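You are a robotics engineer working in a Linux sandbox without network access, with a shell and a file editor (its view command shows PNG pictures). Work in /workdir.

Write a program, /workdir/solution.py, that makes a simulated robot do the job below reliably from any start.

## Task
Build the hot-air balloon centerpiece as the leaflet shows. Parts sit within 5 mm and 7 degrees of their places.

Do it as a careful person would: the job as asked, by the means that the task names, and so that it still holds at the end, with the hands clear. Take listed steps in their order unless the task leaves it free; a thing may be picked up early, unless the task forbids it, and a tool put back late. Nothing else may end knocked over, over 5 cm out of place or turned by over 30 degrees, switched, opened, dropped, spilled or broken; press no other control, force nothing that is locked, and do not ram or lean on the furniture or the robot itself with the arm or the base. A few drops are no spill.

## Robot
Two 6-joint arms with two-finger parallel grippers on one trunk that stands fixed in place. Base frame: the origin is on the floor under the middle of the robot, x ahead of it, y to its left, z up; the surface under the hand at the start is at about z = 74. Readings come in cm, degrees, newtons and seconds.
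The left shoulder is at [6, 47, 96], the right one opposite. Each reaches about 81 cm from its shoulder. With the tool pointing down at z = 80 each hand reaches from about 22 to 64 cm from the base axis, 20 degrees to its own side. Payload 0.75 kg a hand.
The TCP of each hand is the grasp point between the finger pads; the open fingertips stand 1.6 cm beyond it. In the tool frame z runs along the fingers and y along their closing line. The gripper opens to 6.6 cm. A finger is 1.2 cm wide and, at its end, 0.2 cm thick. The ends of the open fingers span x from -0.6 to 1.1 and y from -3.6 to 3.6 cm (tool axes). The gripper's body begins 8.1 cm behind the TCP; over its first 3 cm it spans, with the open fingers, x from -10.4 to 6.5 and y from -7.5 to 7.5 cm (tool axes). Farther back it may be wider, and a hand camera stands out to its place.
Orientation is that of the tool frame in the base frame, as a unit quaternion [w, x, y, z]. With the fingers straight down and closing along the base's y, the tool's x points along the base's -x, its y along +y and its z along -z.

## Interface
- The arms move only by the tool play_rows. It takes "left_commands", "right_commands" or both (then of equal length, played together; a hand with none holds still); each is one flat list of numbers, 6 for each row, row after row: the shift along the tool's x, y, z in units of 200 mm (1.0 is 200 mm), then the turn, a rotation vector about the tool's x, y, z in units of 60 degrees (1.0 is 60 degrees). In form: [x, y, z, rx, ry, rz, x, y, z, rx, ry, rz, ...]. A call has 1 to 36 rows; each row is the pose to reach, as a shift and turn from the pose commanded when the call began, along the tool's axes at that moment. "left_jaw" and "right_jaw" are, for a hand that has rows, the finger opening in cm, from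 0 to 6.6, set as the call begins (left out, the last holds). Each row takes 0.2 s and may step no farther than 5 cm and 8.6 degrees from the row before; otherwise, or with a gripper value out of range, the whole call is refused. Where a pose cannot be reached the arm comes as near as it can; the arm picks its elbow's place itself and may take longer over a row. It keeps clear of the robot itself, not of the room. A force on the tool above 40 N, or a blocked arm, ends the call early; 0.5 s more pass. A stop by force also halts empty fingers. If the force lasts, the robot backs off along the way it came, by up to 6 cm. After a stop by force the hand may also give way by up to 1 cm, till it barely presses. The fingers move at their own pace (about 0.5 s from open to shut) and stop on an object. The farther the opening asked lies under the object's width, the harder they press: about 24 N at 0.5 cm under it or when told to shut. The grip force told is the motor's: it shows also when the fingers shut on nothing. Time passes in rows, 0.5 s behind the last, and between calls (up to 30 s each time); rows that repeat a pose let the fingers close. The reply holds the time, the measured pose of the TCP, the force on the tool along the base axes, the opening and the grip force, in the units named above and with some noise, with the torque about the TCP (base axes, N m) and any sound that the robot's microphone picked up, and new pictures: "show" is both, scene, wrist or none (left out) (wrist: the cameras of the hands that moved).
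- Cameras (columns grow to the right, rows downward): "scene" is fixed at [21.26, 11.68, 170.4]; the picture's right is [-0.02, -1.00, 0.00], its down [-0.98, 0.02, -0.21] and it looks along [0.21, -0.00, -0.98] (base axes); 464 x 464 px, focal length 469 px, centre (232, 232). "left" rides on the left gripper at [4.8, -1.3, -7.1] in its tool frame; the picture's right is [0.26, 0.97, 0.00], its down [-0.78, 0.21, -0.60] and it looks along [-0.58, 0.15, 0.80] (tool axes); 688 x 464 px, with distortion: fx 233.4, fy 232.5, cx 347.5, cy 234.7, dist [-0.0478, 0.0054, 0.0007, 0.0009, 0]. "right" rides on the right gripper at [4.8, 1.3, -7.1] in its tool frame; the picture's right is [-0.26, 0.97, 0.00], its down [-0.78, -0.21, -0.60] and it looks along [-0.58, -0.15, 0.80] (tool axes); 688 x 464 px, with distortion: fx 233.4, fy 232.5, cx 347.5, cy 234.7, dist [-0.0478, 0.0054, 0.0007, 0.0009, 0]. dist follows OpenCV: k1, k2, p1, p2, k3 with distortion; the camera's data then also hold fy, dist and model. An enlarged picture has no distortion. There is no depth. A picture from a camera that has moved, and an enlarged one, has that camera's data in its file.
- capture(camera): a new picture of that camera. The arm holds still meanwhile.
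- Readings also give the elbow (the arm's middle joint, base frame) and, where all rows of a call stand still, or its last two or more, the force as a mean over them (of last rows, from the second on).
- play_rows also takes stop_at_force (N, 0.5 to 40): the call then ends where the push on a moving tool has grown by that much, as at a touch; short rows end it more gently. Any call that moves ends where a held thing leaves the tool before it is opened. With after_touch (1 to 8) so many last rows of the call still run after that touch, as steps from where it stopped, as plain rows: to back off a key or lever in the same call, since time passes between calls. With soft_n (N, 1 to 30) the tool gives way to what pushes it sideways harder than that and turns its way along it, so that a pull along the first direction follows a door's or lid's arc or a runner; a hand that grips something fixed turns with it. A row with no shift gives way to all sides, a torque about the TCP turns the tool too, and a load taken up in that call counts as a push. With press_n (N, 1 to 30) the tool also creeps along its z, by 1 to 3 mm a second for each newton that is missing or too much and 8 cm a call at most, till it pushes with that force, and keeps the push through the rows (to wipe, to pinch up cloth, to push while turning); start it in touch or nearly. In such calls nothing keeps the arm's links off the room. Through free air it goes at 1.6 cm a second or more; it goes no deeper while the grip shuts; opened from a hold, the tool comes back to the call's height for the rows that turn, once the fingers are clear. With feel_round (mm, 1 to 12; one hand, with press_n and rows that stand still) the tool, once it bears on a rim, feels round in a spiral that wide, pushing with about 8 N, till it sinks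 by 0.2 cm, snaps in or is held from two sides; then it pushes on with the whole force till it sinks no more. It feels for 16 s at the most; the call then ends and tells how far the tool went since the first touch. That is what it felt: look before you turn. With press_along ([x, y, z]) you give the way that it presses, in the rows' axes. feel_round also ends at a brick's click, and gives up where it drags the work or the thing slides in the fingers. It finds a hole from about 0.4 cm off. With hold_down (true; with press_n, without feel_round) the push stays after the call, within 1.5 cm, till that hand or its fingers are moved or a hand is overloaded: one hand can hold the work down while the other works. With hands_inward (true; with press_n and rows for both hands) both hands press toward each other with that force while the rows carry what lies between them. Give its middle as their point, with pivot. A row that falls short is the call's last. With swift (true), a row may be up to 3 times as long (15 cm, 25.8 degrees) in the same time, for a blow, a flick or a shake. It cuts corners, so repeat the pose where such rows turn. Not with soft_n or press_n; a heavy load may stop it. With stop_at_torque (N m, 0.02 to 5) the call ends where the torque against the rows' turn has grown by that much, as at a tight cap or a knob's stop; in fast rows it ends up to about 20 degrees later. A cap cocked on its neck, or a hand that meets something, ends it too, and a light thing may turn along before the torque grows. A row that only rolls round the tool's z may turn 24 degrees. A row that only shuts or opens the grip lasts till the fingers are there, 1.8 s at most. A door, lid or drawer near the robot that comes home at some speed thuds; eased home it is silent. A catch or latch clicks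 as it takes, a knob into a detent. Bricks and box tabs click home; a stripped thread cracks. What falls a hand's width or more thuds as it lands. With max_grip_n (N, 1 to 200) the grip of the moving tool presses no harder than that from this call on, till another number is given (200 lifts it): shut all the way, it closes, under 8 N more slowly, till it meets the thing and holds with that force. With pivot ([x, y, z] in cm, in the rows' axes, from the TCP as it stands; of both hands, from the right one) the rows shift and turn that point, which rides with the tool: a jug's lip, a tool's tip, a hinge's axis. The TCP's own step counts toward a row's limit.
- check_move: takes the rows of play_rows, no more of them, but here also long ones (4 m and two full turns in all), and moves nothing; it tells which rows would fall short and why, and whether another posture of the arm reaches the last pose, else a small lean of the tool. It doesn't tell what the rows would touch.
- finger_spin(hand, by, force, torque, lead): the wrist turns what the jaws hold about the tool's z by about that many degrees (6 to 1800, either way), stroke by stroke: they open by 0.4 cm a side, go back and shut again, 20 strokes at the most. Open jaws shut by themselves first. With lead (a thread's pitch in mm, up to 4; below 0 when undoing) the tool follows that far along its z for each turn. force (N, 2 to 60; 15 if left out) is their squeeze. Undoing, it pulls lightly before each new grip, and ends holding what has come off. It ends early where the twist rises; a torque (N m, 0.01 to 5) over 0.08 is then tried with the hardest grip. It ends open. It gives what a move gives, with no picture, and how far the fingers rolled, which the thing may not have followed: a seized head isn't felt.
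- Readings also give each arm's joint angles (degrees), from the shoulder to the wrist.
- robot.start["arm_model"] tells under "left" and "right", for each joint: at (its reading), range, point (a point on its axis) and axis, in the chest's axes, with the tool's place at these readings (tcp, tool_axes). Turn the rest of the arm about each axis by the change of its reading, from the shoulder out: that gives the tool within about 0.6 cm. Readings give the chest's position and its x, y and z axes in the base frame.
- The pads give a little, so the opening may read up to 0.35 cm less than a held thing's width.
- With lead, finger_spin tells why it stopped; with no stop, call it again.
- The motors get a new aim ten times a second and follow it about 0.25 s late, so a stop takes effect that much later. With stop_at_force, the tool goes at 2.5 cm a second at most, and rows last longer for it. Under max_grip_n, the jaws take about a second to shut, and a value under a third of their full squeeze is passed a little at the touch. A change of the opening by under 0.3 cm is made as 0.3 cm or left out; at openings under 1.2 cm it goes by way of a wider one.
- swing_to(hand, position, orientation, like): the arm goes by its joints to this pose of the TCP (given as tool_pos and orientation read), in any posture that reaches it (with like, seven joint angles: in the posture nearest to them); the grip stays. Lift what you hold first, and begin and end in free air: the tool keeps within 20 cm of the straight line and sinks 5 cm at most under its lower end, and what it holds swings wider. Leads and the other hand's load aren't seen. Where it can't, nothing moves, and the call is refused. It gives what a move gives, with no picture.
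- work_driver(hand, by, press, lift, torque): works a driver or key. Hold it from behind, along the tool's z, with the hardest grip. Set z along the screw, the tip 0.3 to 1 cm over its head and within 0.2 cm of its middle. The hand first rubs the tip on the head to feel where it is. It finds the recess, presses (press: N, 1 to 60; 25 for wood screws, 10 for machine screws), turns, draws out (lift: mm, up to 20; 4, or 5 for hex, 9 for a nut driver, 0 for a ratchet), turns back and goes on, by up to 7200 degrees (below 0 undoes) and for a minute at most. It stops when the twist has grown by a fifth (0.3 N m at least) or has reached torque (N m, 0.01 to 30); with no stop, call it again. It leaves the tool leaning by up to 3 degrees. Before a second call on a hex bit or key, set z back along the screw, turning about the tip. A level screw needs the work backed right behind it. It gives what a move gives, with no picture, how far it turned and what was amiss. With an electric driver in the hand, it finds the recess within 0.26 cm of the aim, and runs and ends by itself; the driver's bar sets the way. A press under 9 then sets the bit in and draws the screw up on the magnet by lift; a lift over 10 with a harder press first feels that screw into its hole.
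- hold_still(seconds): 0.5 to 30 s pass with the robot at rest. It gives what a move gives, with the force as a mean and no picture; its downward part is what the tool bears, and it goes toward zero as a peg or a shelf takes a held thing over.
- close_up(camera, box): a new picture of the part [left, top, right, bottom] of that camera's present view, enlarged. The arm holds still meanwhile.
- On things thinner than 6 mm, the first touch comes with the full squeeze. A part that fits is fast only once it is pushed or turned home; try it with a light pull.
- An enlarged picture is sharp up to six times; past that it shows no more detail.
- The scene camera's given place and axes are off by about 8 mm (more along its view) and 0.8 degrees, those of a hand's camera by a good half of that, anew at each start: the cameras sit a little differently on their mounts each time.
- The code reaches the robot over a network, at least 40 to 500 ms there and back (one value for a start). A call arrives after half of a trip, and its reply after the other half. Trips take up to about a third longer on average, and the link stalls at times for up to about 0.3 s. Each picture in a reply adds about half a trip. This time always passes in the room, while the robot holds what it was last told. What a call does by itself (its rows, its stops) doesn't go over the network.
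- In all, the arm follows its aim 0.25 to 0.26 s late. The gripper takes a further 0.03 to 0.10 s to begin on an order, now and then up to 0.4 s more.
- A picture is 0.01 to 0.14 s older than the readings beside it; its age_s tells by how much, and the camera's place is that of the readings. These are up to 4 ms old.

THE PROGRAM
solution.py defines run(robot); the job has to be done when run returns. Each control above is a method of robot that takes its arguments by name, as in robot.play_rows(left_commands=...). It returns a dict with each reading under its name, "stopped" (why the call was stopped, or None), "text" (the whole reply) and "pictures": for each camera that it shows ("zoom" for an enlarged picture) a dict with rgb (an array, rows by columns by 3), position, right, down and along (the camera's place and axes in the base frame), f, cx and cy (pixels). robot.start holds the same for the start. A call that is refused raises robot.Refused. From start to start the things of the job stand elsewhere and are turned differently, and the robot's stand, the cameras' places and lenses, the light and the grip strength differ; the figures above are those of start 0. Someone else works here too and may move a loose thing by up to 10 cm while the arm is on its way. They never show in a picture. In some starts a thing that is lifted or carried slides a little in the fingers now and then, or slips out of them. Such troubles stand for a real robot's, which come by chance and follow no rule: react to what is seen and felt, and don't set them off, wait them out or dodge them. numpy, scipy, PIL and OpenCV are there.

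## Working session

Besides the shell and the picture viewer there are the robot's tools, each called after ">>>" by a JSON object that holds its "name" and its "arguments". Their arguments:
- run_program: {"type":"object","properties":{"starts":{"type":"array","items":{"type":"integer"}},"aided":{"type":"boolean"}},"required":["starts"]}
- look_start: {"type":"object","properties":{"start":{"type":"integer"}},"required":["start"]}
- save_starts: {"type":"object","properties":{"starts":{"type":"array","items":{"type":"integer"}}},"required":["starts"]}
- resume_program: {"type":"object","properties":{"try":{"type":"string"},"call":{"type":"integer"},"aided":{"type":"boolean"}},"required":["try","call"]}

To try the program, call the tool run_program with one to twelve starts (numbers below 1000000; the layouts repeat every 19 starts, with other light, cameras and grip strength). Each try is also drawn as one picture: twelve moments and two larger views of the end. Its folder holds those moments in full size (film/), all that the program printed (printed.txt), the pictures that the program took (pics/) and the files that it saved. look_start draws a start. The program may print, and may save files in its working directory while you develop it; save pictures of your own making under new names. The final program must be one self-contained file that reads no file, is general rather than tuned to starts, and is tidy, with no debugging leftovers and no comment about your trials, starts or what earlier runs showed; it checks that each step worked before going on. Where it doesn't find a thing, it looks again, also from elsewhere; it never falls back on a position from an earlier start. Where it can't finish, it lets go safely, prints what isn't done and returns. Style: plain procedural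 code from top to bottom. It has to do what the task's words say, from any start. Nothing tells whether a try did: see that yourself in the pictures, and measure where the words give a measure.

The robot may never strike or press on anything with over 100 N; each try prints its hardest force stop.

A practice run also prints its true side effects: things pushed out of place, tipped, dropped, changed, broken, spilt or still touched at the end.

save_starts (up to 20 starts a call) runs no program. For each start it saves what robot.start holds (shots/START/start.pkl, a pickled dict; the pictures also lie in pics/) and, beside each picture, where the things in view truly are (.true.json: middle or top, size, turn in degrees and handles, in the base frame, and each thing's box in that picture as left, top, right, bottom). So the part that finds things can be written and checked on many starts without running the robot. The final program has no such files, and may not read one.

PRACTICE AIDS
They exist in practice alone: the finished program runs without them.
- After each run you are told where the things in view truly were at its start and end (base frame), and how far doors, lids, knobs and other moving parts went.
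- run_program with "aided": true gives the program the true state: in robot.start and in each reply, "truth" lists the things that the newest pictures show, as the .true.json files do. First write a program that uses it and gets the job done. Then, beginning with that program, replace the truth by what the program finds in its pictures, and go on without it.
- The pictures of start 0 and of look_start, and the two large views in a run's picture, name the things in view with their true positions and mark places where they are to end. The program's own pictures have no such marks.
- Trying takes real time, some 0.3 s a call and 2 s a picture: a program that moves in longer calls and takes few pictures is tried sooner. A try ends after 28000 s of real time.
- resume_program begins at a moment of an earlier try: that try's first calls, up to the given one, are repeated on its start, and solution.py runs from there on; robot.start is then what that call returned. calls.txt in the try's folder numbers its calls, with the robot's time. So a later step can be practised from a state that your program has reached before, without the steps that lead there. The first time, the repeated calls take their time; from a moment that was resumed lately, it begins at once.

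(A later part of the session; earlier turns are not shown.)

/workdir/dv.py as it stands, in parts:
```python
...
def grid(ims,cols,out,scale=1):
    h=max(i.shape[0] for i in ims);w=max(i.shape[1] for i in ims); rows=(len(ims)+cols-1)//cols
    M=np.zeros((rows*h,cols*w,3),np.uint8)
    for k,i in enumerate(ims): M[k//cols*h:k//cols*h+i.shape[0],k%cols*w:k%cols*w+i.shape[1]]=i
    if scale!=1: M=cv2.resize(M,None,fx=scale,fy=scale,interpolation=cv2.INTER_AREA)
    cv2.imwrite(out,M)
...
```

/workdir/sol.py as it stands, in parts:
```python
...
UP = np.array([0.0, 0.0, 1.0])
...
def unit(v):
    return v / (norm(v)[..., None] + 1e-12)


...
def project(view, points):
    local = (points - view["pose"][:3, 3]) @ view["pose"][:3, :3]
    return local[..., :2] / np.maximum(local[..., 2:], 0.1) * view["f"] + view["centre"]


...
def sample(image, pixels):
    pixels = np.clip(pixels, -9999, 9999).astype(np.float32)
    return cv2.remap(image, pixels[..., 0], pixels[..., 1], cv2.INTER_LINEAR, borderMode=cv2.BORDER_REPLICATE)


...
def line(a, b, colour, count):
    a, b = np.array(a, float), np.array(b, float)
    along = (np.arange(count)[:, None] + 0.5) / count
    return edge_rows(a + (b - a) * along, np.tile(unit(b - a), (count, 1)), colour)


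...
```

View /workdir/tmp/a.png

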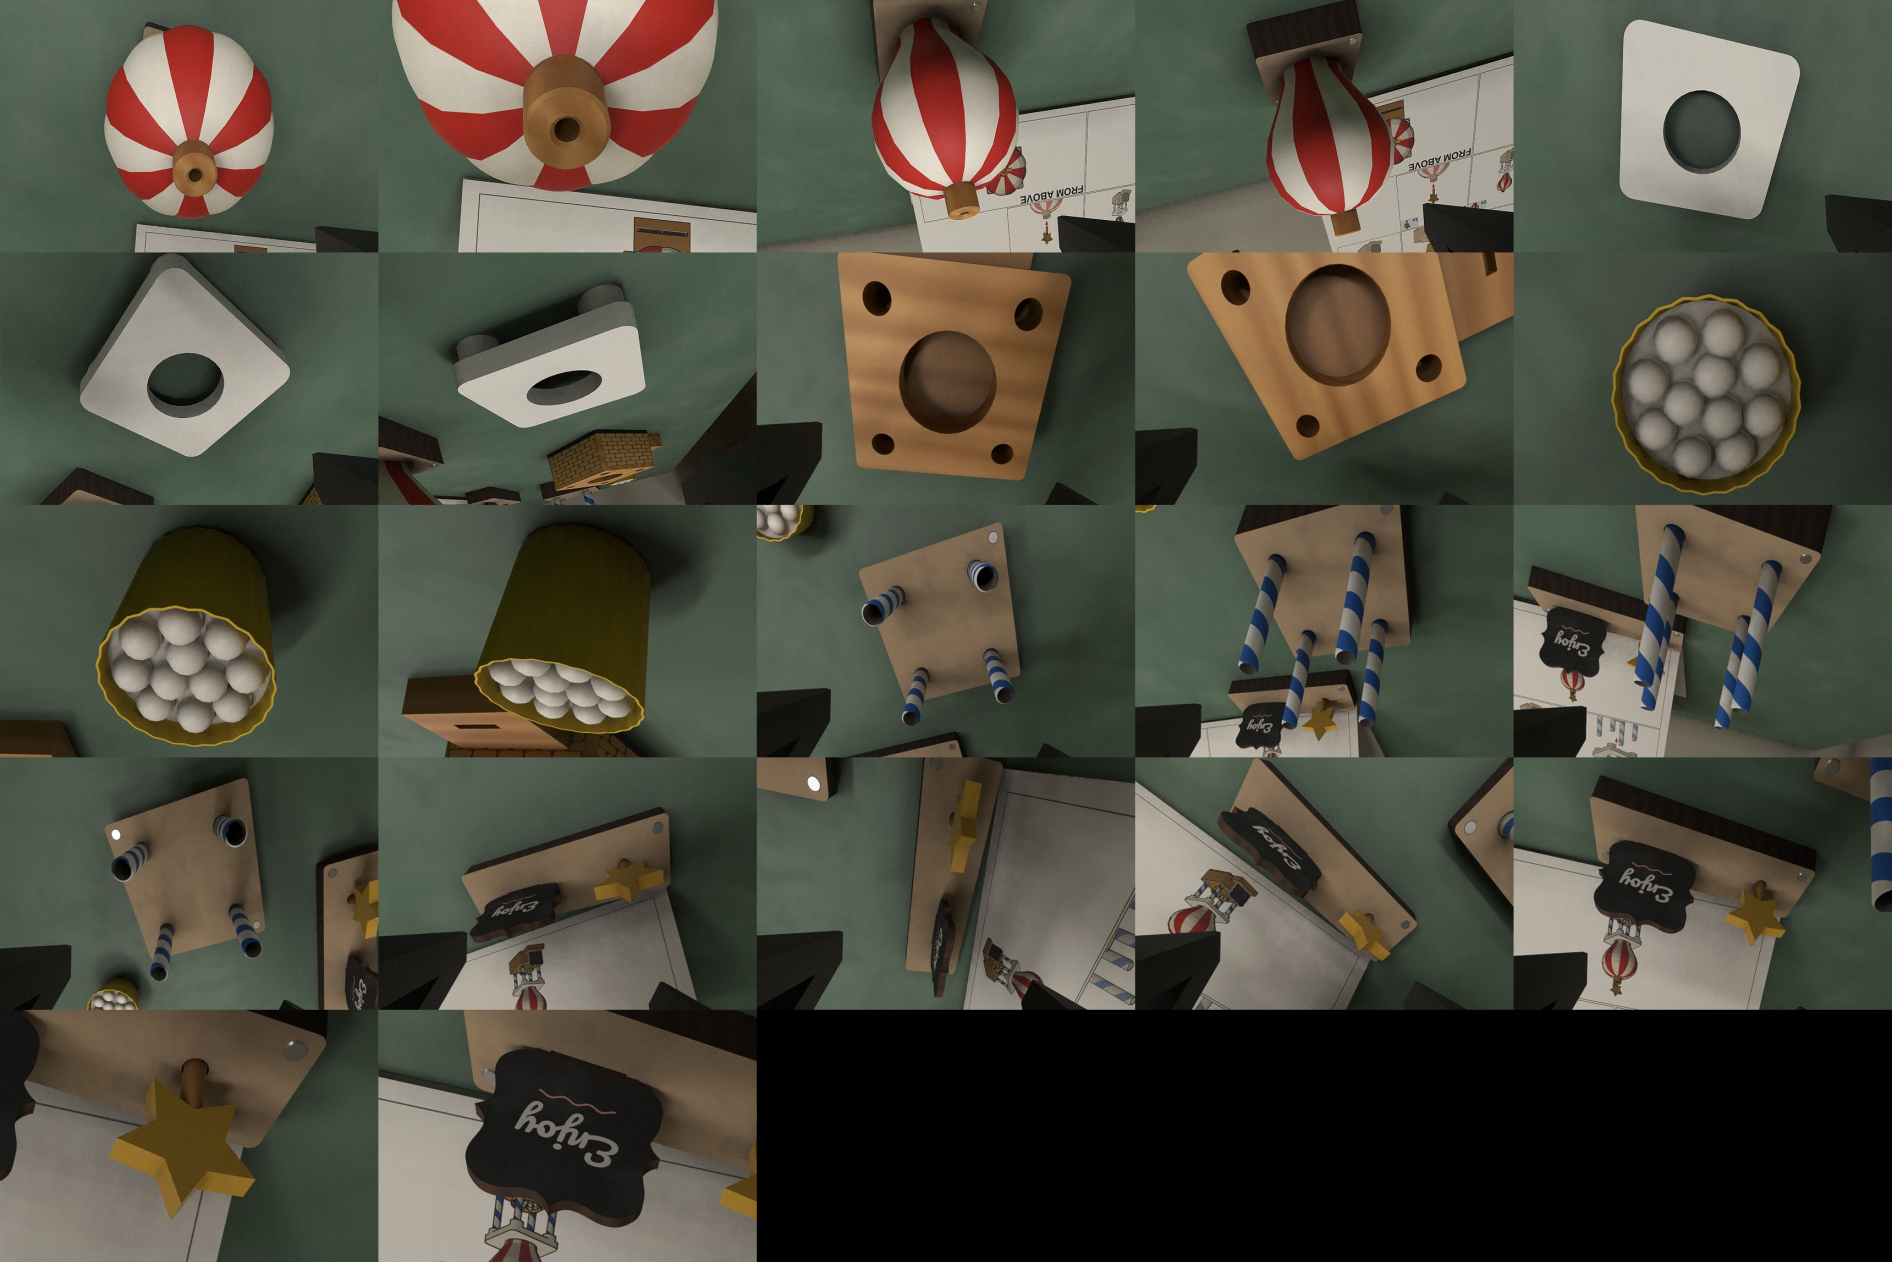

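View /workdir/tmp/b.png

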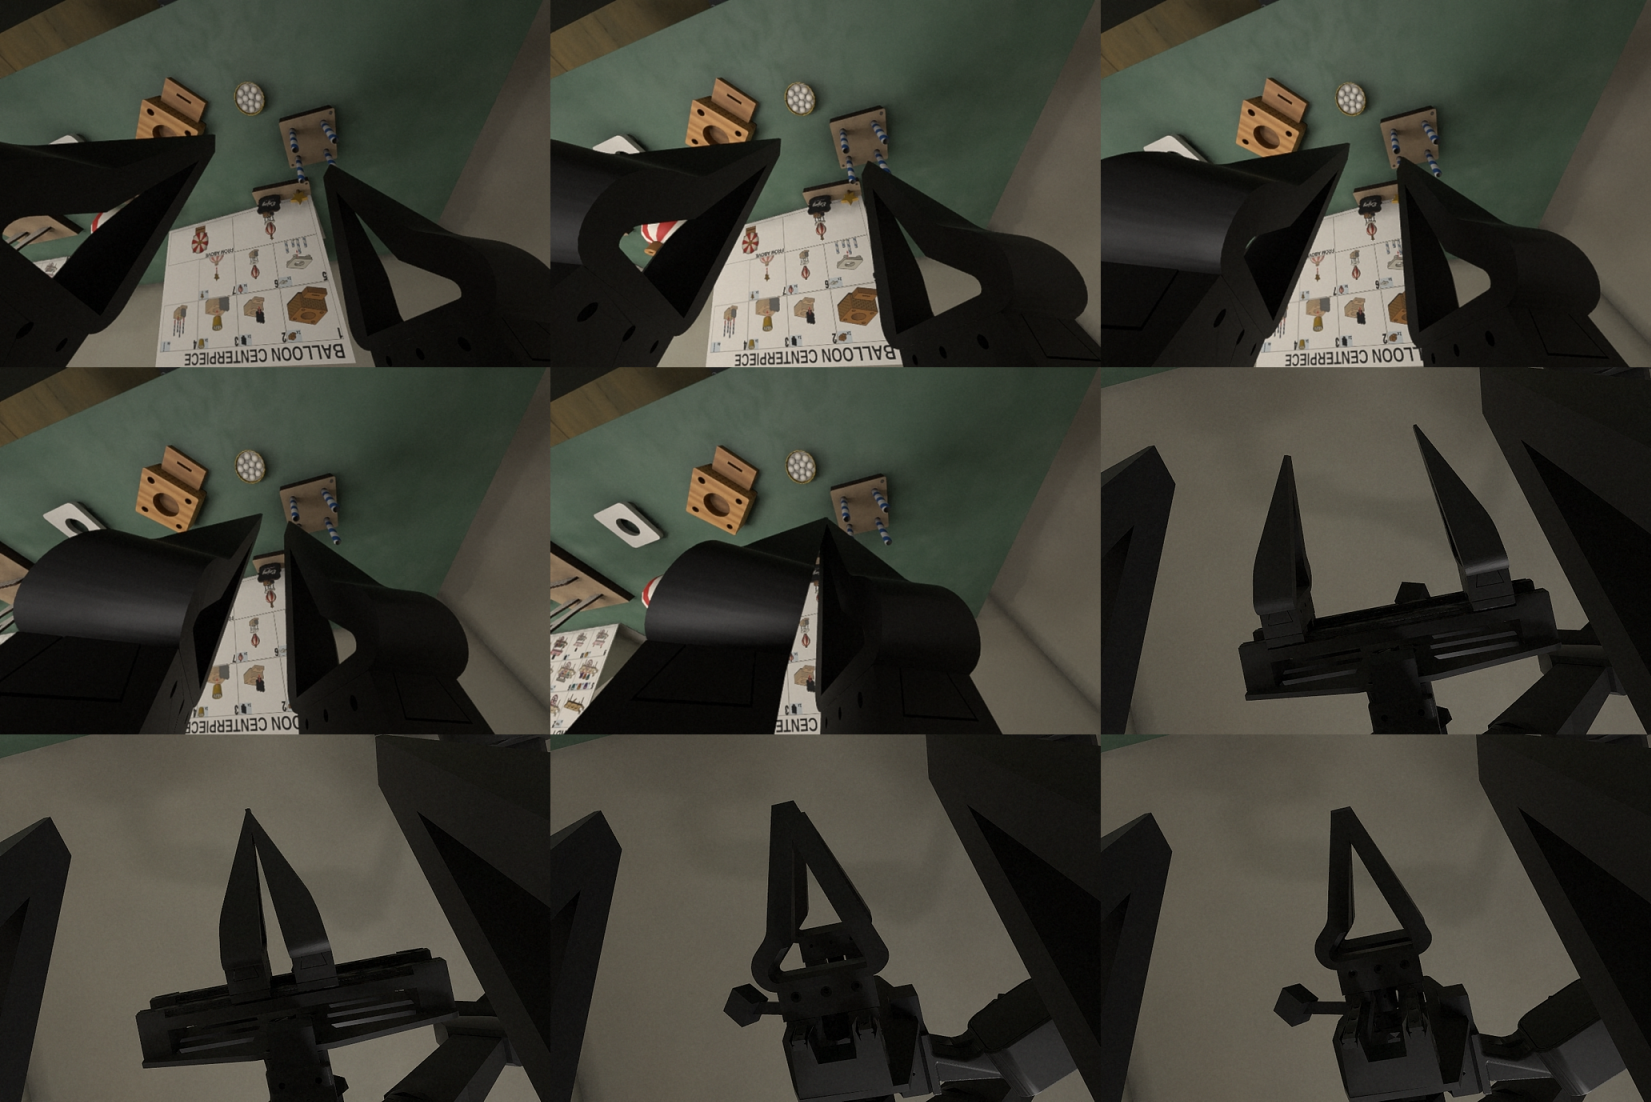

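```bash
cd /workdir; cat >> dv.py <<'EOF'
def ortho(V,O,u,v,ur,vr,s=50,gain=1.0,step=1):
    a=np.arange(ur[0],ur[1],1/s); b=np.arange(vr[1],vr[0],-1/s)
    P=np.array(O)+a[None,:,None]*np.array(u)+b[:,None,None]*np.array(v)
    im=np.clip((sample(V['rgb'],project(V,P))[...,::-1]-10)*gain,0,255).astype(np.uint8).copy(); ov=im.copy()
    for x in np.arange(np.ceil(ur[0]),ur[1],step):
        X=int(round((x-ur[0])*s)); cv2.line(ov,(X,0),(X,im.shape[0]),(255,255,0)); cv2.putText(im,f'{x:g}',(X+2,12),0,0.4,(0,255,255))
    for y in np.arange(np.ceil(vr[0]),vr[1],step):
        Y=int(round((vr[1]-y)*s)); cv2.line(ov,(0,Y),(im.shape[1],Y),(255,255,0)); cv2.putText(im,f'{y:g}',(2,Y-2),0,0.4,(0,255,255))
    return cv2.addWeighted(im,0.7,ov,0.3,0)
EOF
python3 - <<'EOF'
from dv import *
o=pickle.load(open('runs/009_start14/out.pkl','rb')); ims=[]
for k,V in enumerate(o['other']):
    T=V['tools']['left']; 
    if k==2: continue
    ims.append(ortho(V,T[:3,3],T[:3,1] if k<2 else T[:3,0],-T[:3,2],(-7,7),(-3,10),42,2.0))
V=o['star'][0]; ims.append(ortho(V,(52.15,19.8,74),(0,-1,0),(0,0,1),(-3,3),(1,7),90,1.6))
V=o['board'][0]; ims.append(ortho(V,(52.3,13.2,74),(0,-1,0),(0,0,1),(-3.25,3.25),(1.5,7.5),90,1.6))
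V=o['balloon'][3]; d=unit((np.array([48,-17.5,0])-V['pose'][:3,3])*[1,1,0]); ims.append(ortho(V,(48,-17.5,74),np.cross(d,UP),(0,0,1),(-7,7),(0,15),36,1.6))
grid(ims,3,'tmp/a.png')
EOF
```

```text
(no output)
```

View /workdir/tmp/a.png

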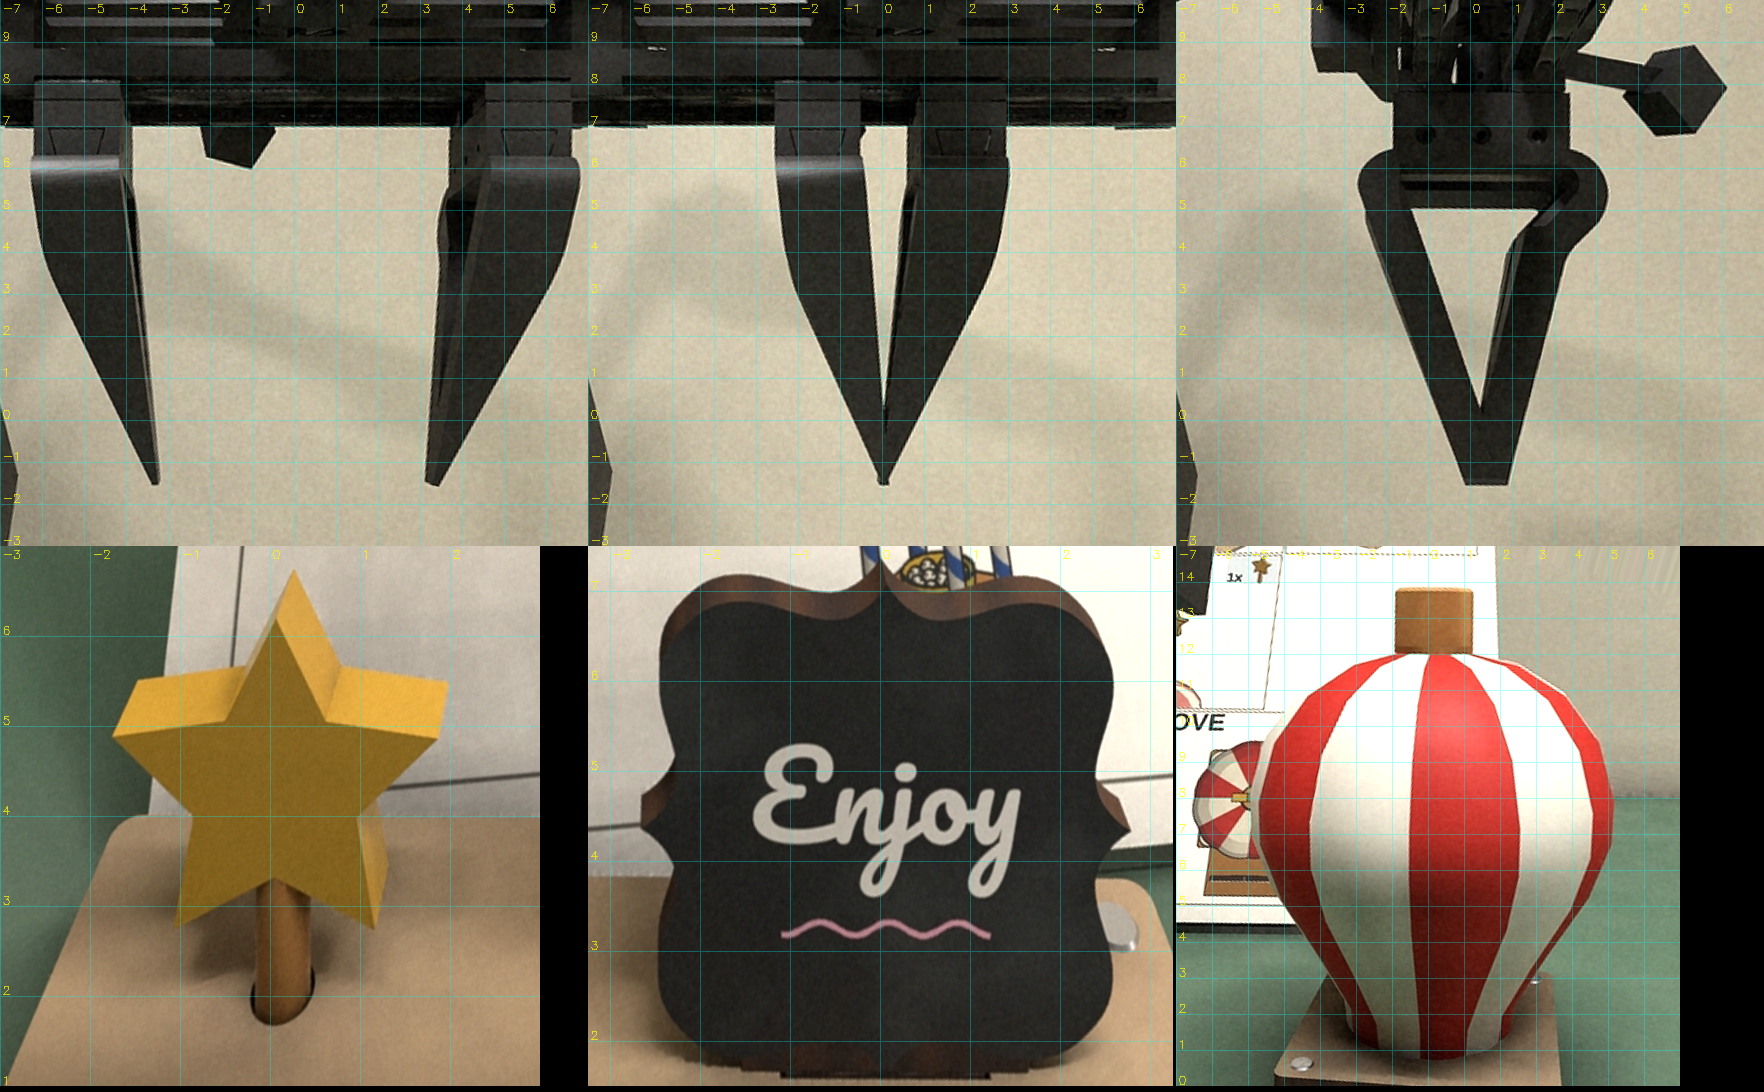

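```bash
cd /workdir && ls && cat build.sh && for f in src/*.py; do echo "=== $f"; cat $f; done
```

```text
__pycache__
build.sh
cal1.py
cal2.py
cal3.py
devlib.py
dv.py
last.sh
mont.py
pics
plot.py
runs
shots
sol.py
solution.py
src
start0
tmp
vis0.py
cd /workdir; cat src/*.py > sol.py
=== src/10_base.py
import cv2
import numpy as np

TABLE = 74.0
UP = np.array([0.0, 0.0, 1.0])
SIDES = ("left", "right")


# ---------------------------------------------------------------- poses

def rotation(vector):
    """The rotation matrix of a rotation vector in degrees."""
    return cv2.Rodrigues(np.radians(np.array(vector, float)))[0]


def pose(place=(0, 0, 0), turn=(0, 0, 0)):
    T = np.eye(4)
    T[:3, :3] = rotation(turn)
    T[:3, 3] = place
    return T


def inv(T):
    return np.linalg.inv(T)


def apply(T, points):
    return np.asarray(points, float) @ T[:3, :3].T + T[:3, 3]


def nudged(T, step):
    """T shifted by step[:3] and turned about its own origin by step[3:], in base axes."""
    N = T.copy()
    N[:3, 3] += step[:3]
    if len(step) > 3:
        N[:3, :3] = rotation(step[3:6]) @ T[:3, :3]
    return N


def step_to(A, B):
    """The step for which nudged(A, step) is B."""
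    R = B[:3, :3] @ A[:3, :3].T
    axis = np.array([R[2, 1] - R[1, 2], R[0, 2] - R[2, 0], R[1, 0] - R[0, 1]]) / 2
    sine, cosine = norm(axis), (np.trace(R) - 1) / 2
    if sine < 1e-6 and cosine < 0:
        turn = cv2.Rodrigues(R)[0].ravel()
    else:
        turn = axis * np.arctan2(sine, cosine) / max(sine, 1e-12)
    return np.r_[B[:3, 3] - A[:3, 3], np.degrees(turn)]


def norm(v):
    return np.linalg.norm(v, axis=-1)


def unit(v):
    return v / (norm(v)[..., None] + 1e-12)


def wrap(angle, period=360.0):
    return (angle + period / 2) % period - period / 2


def yaw_of(T):
    return np.degrees(np.arctan2(T[1, 0] - T[0, 1], T[0, 0] + T[1, 1]))


def tilt_of(T):
    return np.degrees(np.arccos(np.clip(T[2, 2], -1, 1)))


def levelled(T):
    return pose(T[:3, 3], (0, 0, yaw_of(T)))


def lifted(T, height):
    return nudged(T, height * UP)


def slopes(function, x, steps):
    """The value of a function at x and its Jacobian by forward differences."""
    value = function(x)
    columns = [(function(x + h * e) - value) / h for h, e in zip(steps, np.eye(len(x)))]
    return value, np.array(columns).T

=== src/20_arm.py

# ---------------------------------------------------------------- arm geometry

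JOINTS = [0, 1, 3, 4, 5, 6]
WRIST_TO_TOOL = np.array([[0.0, 0, 1], [0, 1, 0], [-1, 0, 0]])


def about(axis, angle):
    c, s = np.cos(angle), np.sin(angle)
    if axis == "x":
        return np.array([[1, 0, 0], [0, c, -s], [0, s, c]])
    if axis == "y":
        return np.array([[c, 0, s], [0, 1, 0], [-s, 0, c]])
    return np.array([[c, -s, 0], [s, c, 0], [0, 0, 1]])


def make_arm(start, side):
    model = start["arm_model"][side]
    shoulder, elbow, wrist = (np.array(model["point"][i]) for i in (1, 3, 5))
    mirror = model["axis"][0][2]
    at = np.array(model["at"])[JOINTS]
    outward = about("z", np.radians(mirror * at[0]))[:, 0]
    upper = elbow - shoulder
    return {
        "side": side,
        "shoulder": shoulder + start["chest position"],
        "links": (norm(upper), norm(wrist - elbow), norm(np.array(model["tcp"]) - wrist)),
        "bend": np.arctan2(upper @ outward, upper[2]) - np.radians(at[1]),
        "signs": np.array([mirror, 1, 1, mirror, 1, mirror]),
        "limits": np.array(model["range"])[JOINTS],
        "errors": np.zeros(15),
        "sag": np.zeros(6),
        "band": np.array([0.27, 0.7, 0.4, 0.15, 0.15, 0.3]),
        "doubt": np.tile(np.diag([0.3, 0.02]), (6, 1, 1)),
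        "jaw": 6.6,
    }


def forward(arm, q):
    """The pose of the TCP that the motors report at the joint angles q."""
    a = np.radians(q * arm["signs"])
    upper, fore, hand = arm["links"]
    R = about("z", a[0])
    place = arm["shoulder"] + R @ about("y", a[1] + arm["bend"])[:, 2] * upper
    R = R @ about("y", a[1] + a[2] - np.pi / 2)
    place = place + R[:, 0] * fore
    R = R @ about("x", a[3]) @ about("y", a[4]) @ about("x", a[5])
    T = np.eye(4)
    T[:3, :3] = R @ WRIST_TO_TOOL
    T[:3, 3] = place + R[:, 0] * hand
    return T


def backward(arm, T):
    """The joint angles for a reported pose; out of reach, the arm is stretched toward it."""
    upper, fore, hand = arm["links"]
    wrist = T[:3, 3] - hand * T[:3, 2] - arm["shoulder"]
    span = np.clip(norm(wrist), 5.0, upper + fore)
    slope = np.arctan2(norm(wrist[:2]), wrist[2])
    first = slope - np.arccos(min(1, (upper ** 2 + span ** 2 - fore ** 2) / (2 * upper * span)))
    second = slope + np.arccos(min(1, (fore ** 2 + span ** 2 - upper ** 2) / (2 * fore * span)))
    waist = np.arctan2(wrist[1], wrist[0])
    M = (about("z", waist) @ about("y", second - np.pi / 2)).T @ T[:3, :3] @ WRIST_TO_TOOL.T
    a = [waist, first - arm["bend"], second - first + arm["bend"], np.arctan2(M[1, 0], -M[2, 0]),
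         np.arccos(np.clip(M[0, 0], -1, 1)), np.arctan2(M[0, 1], M[0, 2])]
    return np.degrees(a) * arm["signs"]


def true_tool(arm, q, errors=None):
    """Where the TCP truly is. The errors are six joint offsets, a base shift and the camera's mount."""
    errors = arm["errors"] if errors is None else errors
    return nudged(forward(arm, q + errors[:6]), errors[6:9])


def camera_on_tool(arm, errors=None):
    errors = arm["errors"] if errors is None else errors
    return pose(errors[9:12], errors[12:15]) @ arm["camera"]


def tool(arm):
    return true_tool(arm, arm["q"])


def joints_for(arm, T):
    return backward(arm, nudged(T, -arm["errors"][6:9])) - arm["errors"][:6]


def ease(arm, q):
    """How many degrees a posture keeps from the joint limits and from a stretched elbow or wrist."""
    low, high = arm["limits"].T
    return min((q - low).min(), (high - q).min(), q[2] - 20, q[4] - 10, 100 - abs(q[3]))

=== src/30_move.py

# ---------------------------------------------------------------- moving against the joints' friction

def take_readings(arm, reply):
    """Refines the coarsely rounded joint angles with the finely read place of the TCP."""
    q = np.array(reply[arm["side"] + "_joint angles"])[JOINTS]
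    place, J = slopes(lambda x: forward(arm, x)[:3, 3], q, [0.01] * 6)
    miss = reply[arm["side"] + "_tool_pos"] - place
    arm["q"] = q + J.T @ np.linalg.solve(J @ J.T + 0.02 * np.eye(3), miss)
    arm["gap"] = reply[arm["side"] + "_finger_gap"]


def play(job, arm, aims, **options):
    """Plays joint aims as rows, in as many calls as it takes. Tells why it was stopped, if it was."""
    side, poses = arm["side"], []
    last = backward(arm, arm["command"])
    for aim in aims:
        step = step_to(forward(arm, last), forward(arm, aim))
        count = int(max(norm(step[:3]) / 4.0, norm(step[3:]) / 7.5)) + 1
        poses += [forward(arm, last + (aim - last) * (k + 1) / count) for k in range(count)]
        last = aim
    while poses:
        rows, origin = [], inv(arm["command"])
        while poses and len(rows) < 36 and (not rows or norm(rows[-1][3:]) < 2.5):
            arm["command"] = poses.pop(0)
            rows.append(step_to(np.eye(4), origin @ arm["command"]) / [20, 20, 20, 60, 60, 60])
        options[side + "_commands"] = np.ravel(rows).tolist()
        reply = job["robot"].play_rows(**options)
        options.pop(side + "_jaw", None)
        job["reply"] = reply
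        for each in job["arms"].values():
            take_readings(each, reply)
        strayed = step_to(forward(arm, arm["q"]), arm["command"])
        if reply["stopped"] or norm(strayed[:3]) > 4.5:
            arm["command"] = forward(arm, arm["q"])
            arm["doubt"][:, 0, 0] += 0.3
            return reply["stopped"] or "the arm fell short"
    return None


def learn_friction(arm, aim, way, travel):
    """Updates each joint's sag and dead band from where it came to rest."""
    for j in range(6):
        P = arm["doubt"][j] + np.diag([2e-4, 2e-5]) * (1 + abs(travel[j]))
        if way[j] and travel[j] * way[j] > 0.04:
            H = np.array([1.0, -way[j]])
            miss = arm["q"][j] - (aim[j] + arm["sag"][j] - way[j] * arm["band"][j])
            gain = P @ H / (H @ P @ H + 0.005 + 0.002 * abs(travel[j]))
            arm["sag"][j] += gain[0] * miss
            arm["band"][j] = np.clip(arm["band"][j] + gain[1] * miss, 0.05, 1.3)
            P = P - np.outer(gain, H @ P)
        arm["doubt"][j] = P


def follow(job, arm, path, free=True, **options):
    """Goes through joint angles, leading each joint by its dead band, and ends slack inside it."""
    before = arm["q"]
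    reached, way, aims = before, np.zeros(6), []
    for q in path:
        moving = np.abs(q - reached) > 0.02
        way = np.where(moving, np.sign(q - reached), way)
        reached = np.where(moving, q, reached)
        aims.append(q - arm["sag"] + way * arm["band"])
    aim = aims[-1]
    stopped = play(job, arm, aims + [aim, aim, path[-1] - arm["sag"]], **options)
    if free and not stopped:
        learn_friction(arm, aim, way, (arm["q"] - before) * (np.sign(path[-1] - before) == way))
    return stopped

=== src/40_see.py

# ---------------------------------------------------------------- pictures and edge models
# An edge model has a row for each point: its place, its tangent, and the colour weights of what
# fades across the edge. Seen from outside, the face lies to the left of the tangent.

DARKER = np.array([1, 1, 1]) / 3
WOOD = np.array([1.3, -0.8, 0.0])
YELLOW = np.array([0.8, 0.3, -0.9])
ANY = np.zeros(3)


def camera_pose(picture):
    u, _, v = np.linalg.svd(np.array([picture["right"], picture["down"], picture["along"]], float).T)
    T = pose(picture["position"])
    T[:3, :3] = u @ v
    return T


def make_view(picture, arm=None):
    view = {"rgb": picture["rgb"].astype(np.float32) + 10, "f": picture["f"], "blurred": {},
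            "centre": np.array([picture["cx"], picture["cy"]]) - 0.5, "pose": camera_pose(picture)}
    if arm:
        view["q"] = arm["q"] = backward(arm, view["pose"] @ inv(arm["camera"]))
        view["pose"] = tool(arm) @ camera_on_tool(arm)
    return view


def zoom(job, arm, points, margin=1.0):
    """An enlarged picture round some points, from a hand's camera or (arm None) the scene's."""
    name = arm["side"] if arm else "scene"
    lens = job["robot"].start["pictures"][name]
    camera = tool(arm) @ camera_on_tool(arm) if arm else camera_pose(lens)
    local = apply(inv(camera), np.reshape(points, (-1, 3)))
    depth = np.maximum(local[:, 2:], 2.0)
    flat = np.clip(local[:, :2] / depth, -1.6, 1.6)
    k1, k2 = lens.get("dist", (0, 0))[:2]
    square = (flat ** 2).sum(1, keepdims=True)
    pixels = flat * (1 + k1 * square + k2 * square ** 2) * lens["f"] + (lens["cx"], lens["cy"])
    pad = margin * lens["f"] / depth
    size = np.array(lens["rgb"].shape[1::-1])
    low, high = np.clip((pixels - pad).min(0), 0, size), np.clip((pixels + pad).max(0), 0, size)
    half = np.clip(((high - low) / size).max(), 1 / 6, 1) * size / 2
    middle = np.clip((low + high) / 2, half, size - half)
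    box = [int(round(v)) for v in np.r_[middle - half, middle + half]]
    return make_view(job["robot"].close_up(camera=name, box=box)["pictures"]["zoom"], arm)


def project(view, points):
    local = (points - view["pose"][:3, 3]) @ view["pose"][:3, :3]
    return local[..., :2] / np.maximum(local[..., 2:], 0.1) * view["f"] + view["centre"]


def sight(view, pixels):
    """The directions in which the camera sees these pixels."""
    flat = (np.asarray(pixels, float) - view["centre"]) / view["f"]
    return unit(np.concatenate([flat, np.ones_like(flat[..., :1])], -1) @ view["pose"][:3, :3].T)


def on_level(view, pixels, height):
    rays, eye = sight(view, pixels), view["pose"][:3, 3]
    return eye + rays * (height - eye[2]) / np.minimum(rays[..., 2:], -1e-3)


def blurred(view, sigma):
    key = round(sigma, 1)
    if key not in view["blurred"]:
        view["blurred"][key] = cv2.GaussianBlur(view["rgb"], (0, 0), key)
    return view["blurred"][key]


def sample(image, pixels):
    pixels = np.clip(pixels, -9999, 9999).astype(np.float32)
    return cv2.remap(image, pixels[..., 0], pixels[..., 1], cv2.INTER_LINEAR, borderMode=cv2.BORDER_REPLICATE)


def in_picture(view, pixels):
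    return ((pixels > 3) & (pixels < np.array(view["rgb"].shape[1::-1]) - 8)).all(-1)


def edge_rows(points, tangents, colour):
    return np.hstack([points, tangents, np.tile(colour, (len(points), 1))])


def line(a, b, colour, count):
    a, b = np.array(a, float), np.array(b, float)
    along = (np.arange(count)[:, None] + 0.5) / count
    return edge_rows(a + (b - a) * along, np.tile(unit(b - a), (count, 1)), colour)


def ring(centre, radius, colour, count, way=1):
    a = (np.arange(count) + 0.5) * 2 * np.pi / count
    return edge_rows(np.array(centre) + radius * np.c_[np.cos(a), np.sin(a), 0 * a],
                     way * np.c_[-np.sin(a), np.cos(a), 0 * a], colour)


def rectangle(centre, half, colour, counts, corner, way=1):
    (x, y), middle = half, np.array(centre)
    ends = [((corner - x, -y), (x - corner, -y)), ((x, corner - y), (x, y - corner)),
            ((x - corner, y), (corner - x, y)), ((-x, y - corner), (-x, corner - y))]
    edges = np.vstack([line(middle + (*a, 0), middle + (*b, 0), colour, counts[k % 2]) for k, (a, b) in enumerate(ends)])
    edges[:, 3:6] *= way
    return edges


def placed(edges, T):
    return np.hstack([apply(T, edges[:, :3]), edges[:, 3:6] @ T[:3, :3].T, edges[:, 6:]])


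def edges_in(view, model, T):
    """The edges of a model at a pose. A model is a function of the eye's place in its own frame."""
    return placed(model(apply(inv(T), view["pose"][:3, 3])), T)


def edge_pixels(view, edges):
    pixels = project(view, edges[:, :3])
    along = unit(project(view, edges[:, :3] + 0.01 * edges[:, 3:6]) - pixels)
    return pixels, along, np.c_[-along[:, 1], along[:, 0]]


def fading(change, colours):
    """How much of its colour each edge loses across it; an edge of ANY colour takes any change."""
    return np.where(colours.any(-1), (change * colours).sum(-1), norm(change) * 0.55)


def match_edges(view, edges, reach):
    """Seeks each edge within reach pixels. Gives where it is, its normal and how clear it is."""
    pixels, along, normal = edge_pixels(view, edges)
    scale = max(1.0, reach / 8)
    offsets = np.arange(-reach - 2 * scale, reach + 2.01 * scale, scale / 2)
    across = pixels[:, None] + normal[:, None] * offsets[:, None]
    image = blurred(view, 0.6 * scale)
    profile = sum(sample(image, across + along[:, None] * aside * scale) for aside in (-1.5, 0, 1.5))
    profile /= profile.mean(1, keepdims=True)
    drop, offsets = fading(profile[:, :-4] - profile[:, 4:], edges[:, None, 6:]), offsets[2:-2]
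    peak = (drop[:, 1:-1] >= drop[:, :-2]) & (drop[:, 1:-1] > drop[:, 2:])
    merit = peak * np.clip(drop[:, 1:-1], 0, 0.35) * np.exp(-0.75 * (offsets[1:-1] / reach) ** 2)
    best, rows = merit.argmax(1) + 1, np.arange(len(edges))
    a, b, c = drop[rows, best - 1], drop[rows, best], drop[rows, best + 1]
    offset = offsets[best] + np.clip(0.5 * (a - c) / np.minimum(a - 2 * b + c, -1e-6), -1, 1) * scale / 2
    clear = np.clip((b - 0.04) / 0.12, 0, 1) * (merit.max(1) > 0) * in_picture(view, pixels)
    return pixels + normal * offset[:, None], normal, clear


def fit_edges(views, edges_of, x, spread, reaches, expected=None):
    """Adjusts x, known to within spread, till edges_of(x, view) lie on the edges in the views."""
    x, spread = np.array(x, float), np.array(spread, float)
    expected = x if expected is None else expected
    for reach in reaches:
        matches = [match_edges(view, edges_of(x, view), reach) for view in views]
        clear = np.concatenate([m[2] for m in matches])

        def misses(z):
            return np.concatenate([((project(view, edges_of(x + z * spread, view)[:, :3]) - found) * normal).sum(1)
                                   for view, (found, normal, _) in zip(views, matches)])

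        miss, J = slopes(misses, np.zeros(len(x)), [1e-3] * len(x))
        z = np.zeros(len(x))
        for scale in reach / np.array([2, 3, 4, 5, 5]):
            weight = clear / (1 + ((miss + J @ z) / scale) ** 2) ** 2 / max(scale, 1) ** 2 / 2
            knowledge = J.T @ (J * weight[:, None])
            z = np.linalg.solve(knowledge + np.eye(len(x)), -J.T @ (weight * miss) - (x - expected) / spread)
        x, miss = x + z * spread, miss + J @ z
    return {"x": x, "good": (np.abs(miss) < 1.3) & (clear > 0.3), "knowledge": knowledge / np.outer(spread, spread)}


def fit_pose(views, model, T, spread, reaches=(16, 8, 4, 3)):
    """Refines the pose of a model. The result tells the pose and the share of edges found."""
    found = fit_edges(views, lambda x, view: edges_in(view, model, nudged(T, x)), np.zeros(6), spread, reaches)
    found["pose"] = nudged(T, found["x"])
    found["share"] = found["good"].mean()
    return found


def search(view, model, T, span, turns=(0,), count=25):
    """The level shift and turn of T that lays a model best on the picture, and its merit."""
    grid = np.linspace(-span, span, count)
    shifts = np.array([(x, y, 0) for x in grid for y in grid])
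    sigma = max(1.0, 0.6 * (grid[1] - grid[0]) * view["f"] / norm(T[:3, 3] - view["pose"][:3, 3]))
    image = np.log(blurred(view, sigma))
    gradient = np.dstack([cv2.Sobel(image, -1, 1, 0), cv2.Sobel(image, -1, 0, 1)]) * sigma * 0.31
    best = (-9.0, T)
    for turn in turns:
        turned = nudged(T, [0, 0, 0, 0, 0, turn])
        edges = edges_in(view, model, turned)
        normal = edge_pixels(view, edges)[2]
        pixels = project(view, edges[None, :, :3] + shifts[:, None])
        seen = in_picture(view, pixels)
        index = np.rint(pixels * seen[..., None]).astype(int)
        slope = gradient[index[..., 1], index[..., 0]]
        drop = fading(-slope[..., :3] * normal[:, :1] - slope[..., 3:] * normal[:, 1:], edges[:, 6:])
        merit = (np.clip(drop / 0.3, -0.5, 1) * seen).mean(1)
        if merit.max() > best[0]:
            best = (merit.max(), nudged(turned, shifts[merit.argmax()]))
    return best

=== src/50_parts.py

# ---------------------------------------------------------------- the parts

CORNERS = np.array([(-2.8, -2.8, 0), (2.8, -2.8, 0), (-2.8, 2.8, 0), (2.8, 2.8, 0)])
SLOT = np.array([0, -6.5, -2.4])
BASKET_EDGES = np.vstack(
    [rectangle((0, 0, 0), (4.1, 4.1), WOOD, (10, 10), 0.5), ring((0, 0, 0), 2.04, DARKER, 28, -1),
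     line((-3, -7.8, -2.4), (3, -7.8, -2.4), WOOD, 10), line((3, -7.8, -2.4), (3, -5, -2.4), WOOD, 6),
     line((-3, -5, -2.4), (-3, -7.8, -2.4), WOOD, 6), rectangle(SLOT, (1.12, 0.22), DARKER, (6, 2), 0.08, -1)]
    + [ring(corner, 0.52, DARKER, 12, -1) for corner in CORNERS])


def basket_model(eye):
    return BASKET_EDGES

=== src/60_cal.py

# ---------------------------------------------------------------- finding the arms' errors

ERROR_SPREAD = np.array([1.0, 0.6, 0.6, 3, 3, 3, 1.5, 1.5, 0.7, 0.35, 0.35, 0.45, 0.45, 0.45, 0.45])


def add_fix(arm, view, found, series):
    """Notes a sighting of a level thing. Sightings of one series show it at one place."""
    noise = np.linalg.inv(found["knowledge"] + 1e-4 * np.eye(6)) + np.diag([0.04, 0.04, 0.04, 0.1, 0.1, 0.1]) ** 2
    arm["fixes"].append({"q": view["q"], "seen": inv(view["pose"]) @ found["pose"], "series": series,
                         "weight": np.linalg.inv(np.linalg.cholesky(noise))})


def seen_pose(arm, fix, errors=None):
    return true_tool(arm, fix["q"], errors) @ camera_on_tool(arm, errors) @ fix["seen"]


def calibrate(arm):
    """Finds the arm's errors under which all its sightings agree."""
    series = list({id(fix["series"]): fix["series"] for fix in arm["fixes"]}.values())
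    column = {id(each): 15 + 3 * k for k, each in enumerate(series)}
    size = 15 + 3 * len(series)
    for _ in range(4):
        A, b = np.zeros((size, size)), np.zeros(size)
        A[:15, :15] = np.diag(arm["error_spread"] ** -2.0)
        b[:15] = (arm["errors"] - arm["error_mean"]) / arm["error_spread"] ** 2
        for each in series:
            k, miss = column[id(each)], step_to(each["expected"], each["pose"])[[0, 1, 5]]
            weight = np.array([1, 1, 0.02]) / (each["spread"] ** 2 + (miss[:2] ** 2).sum() / 4)
            A[k:k + 3, k:k + 3] += np.diag(weight)
            b[k:k + 3] += weight * miss
        for fix in arm["fixes"]:
            thing, k = fix["series"]["pose"], column[id(fix["series"])]
            J = np.zeros((6, size))
            miss, J[:, :15] = slopes(lambda e: step_to(thing, seen_pose(arm, fix, e)), arm["errors"], [0.01] * 15)
            J[[0, 1, 5], [k, k + 1, k + 2]] = -1
            miss, J = fix["weight"] @ miss, fix["weight"] @ J
            trust = 1 / (1 + miss @ miss / 30) if fix.get("tried") else 1.0
            fix["tried"] = True
            A += trust * J.T @ J
            b += trust * J.T @ miss
        step = -np.linalg.solve(A, b)
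        arm["errors"] = arm["errors"] + step[:15]
        for each in series:
            x, y, turn = step[column[id(each)]:][:3]
            each["pose"] = nudged(each["pose"], [x, y, 0, 0, 0, turn])
```

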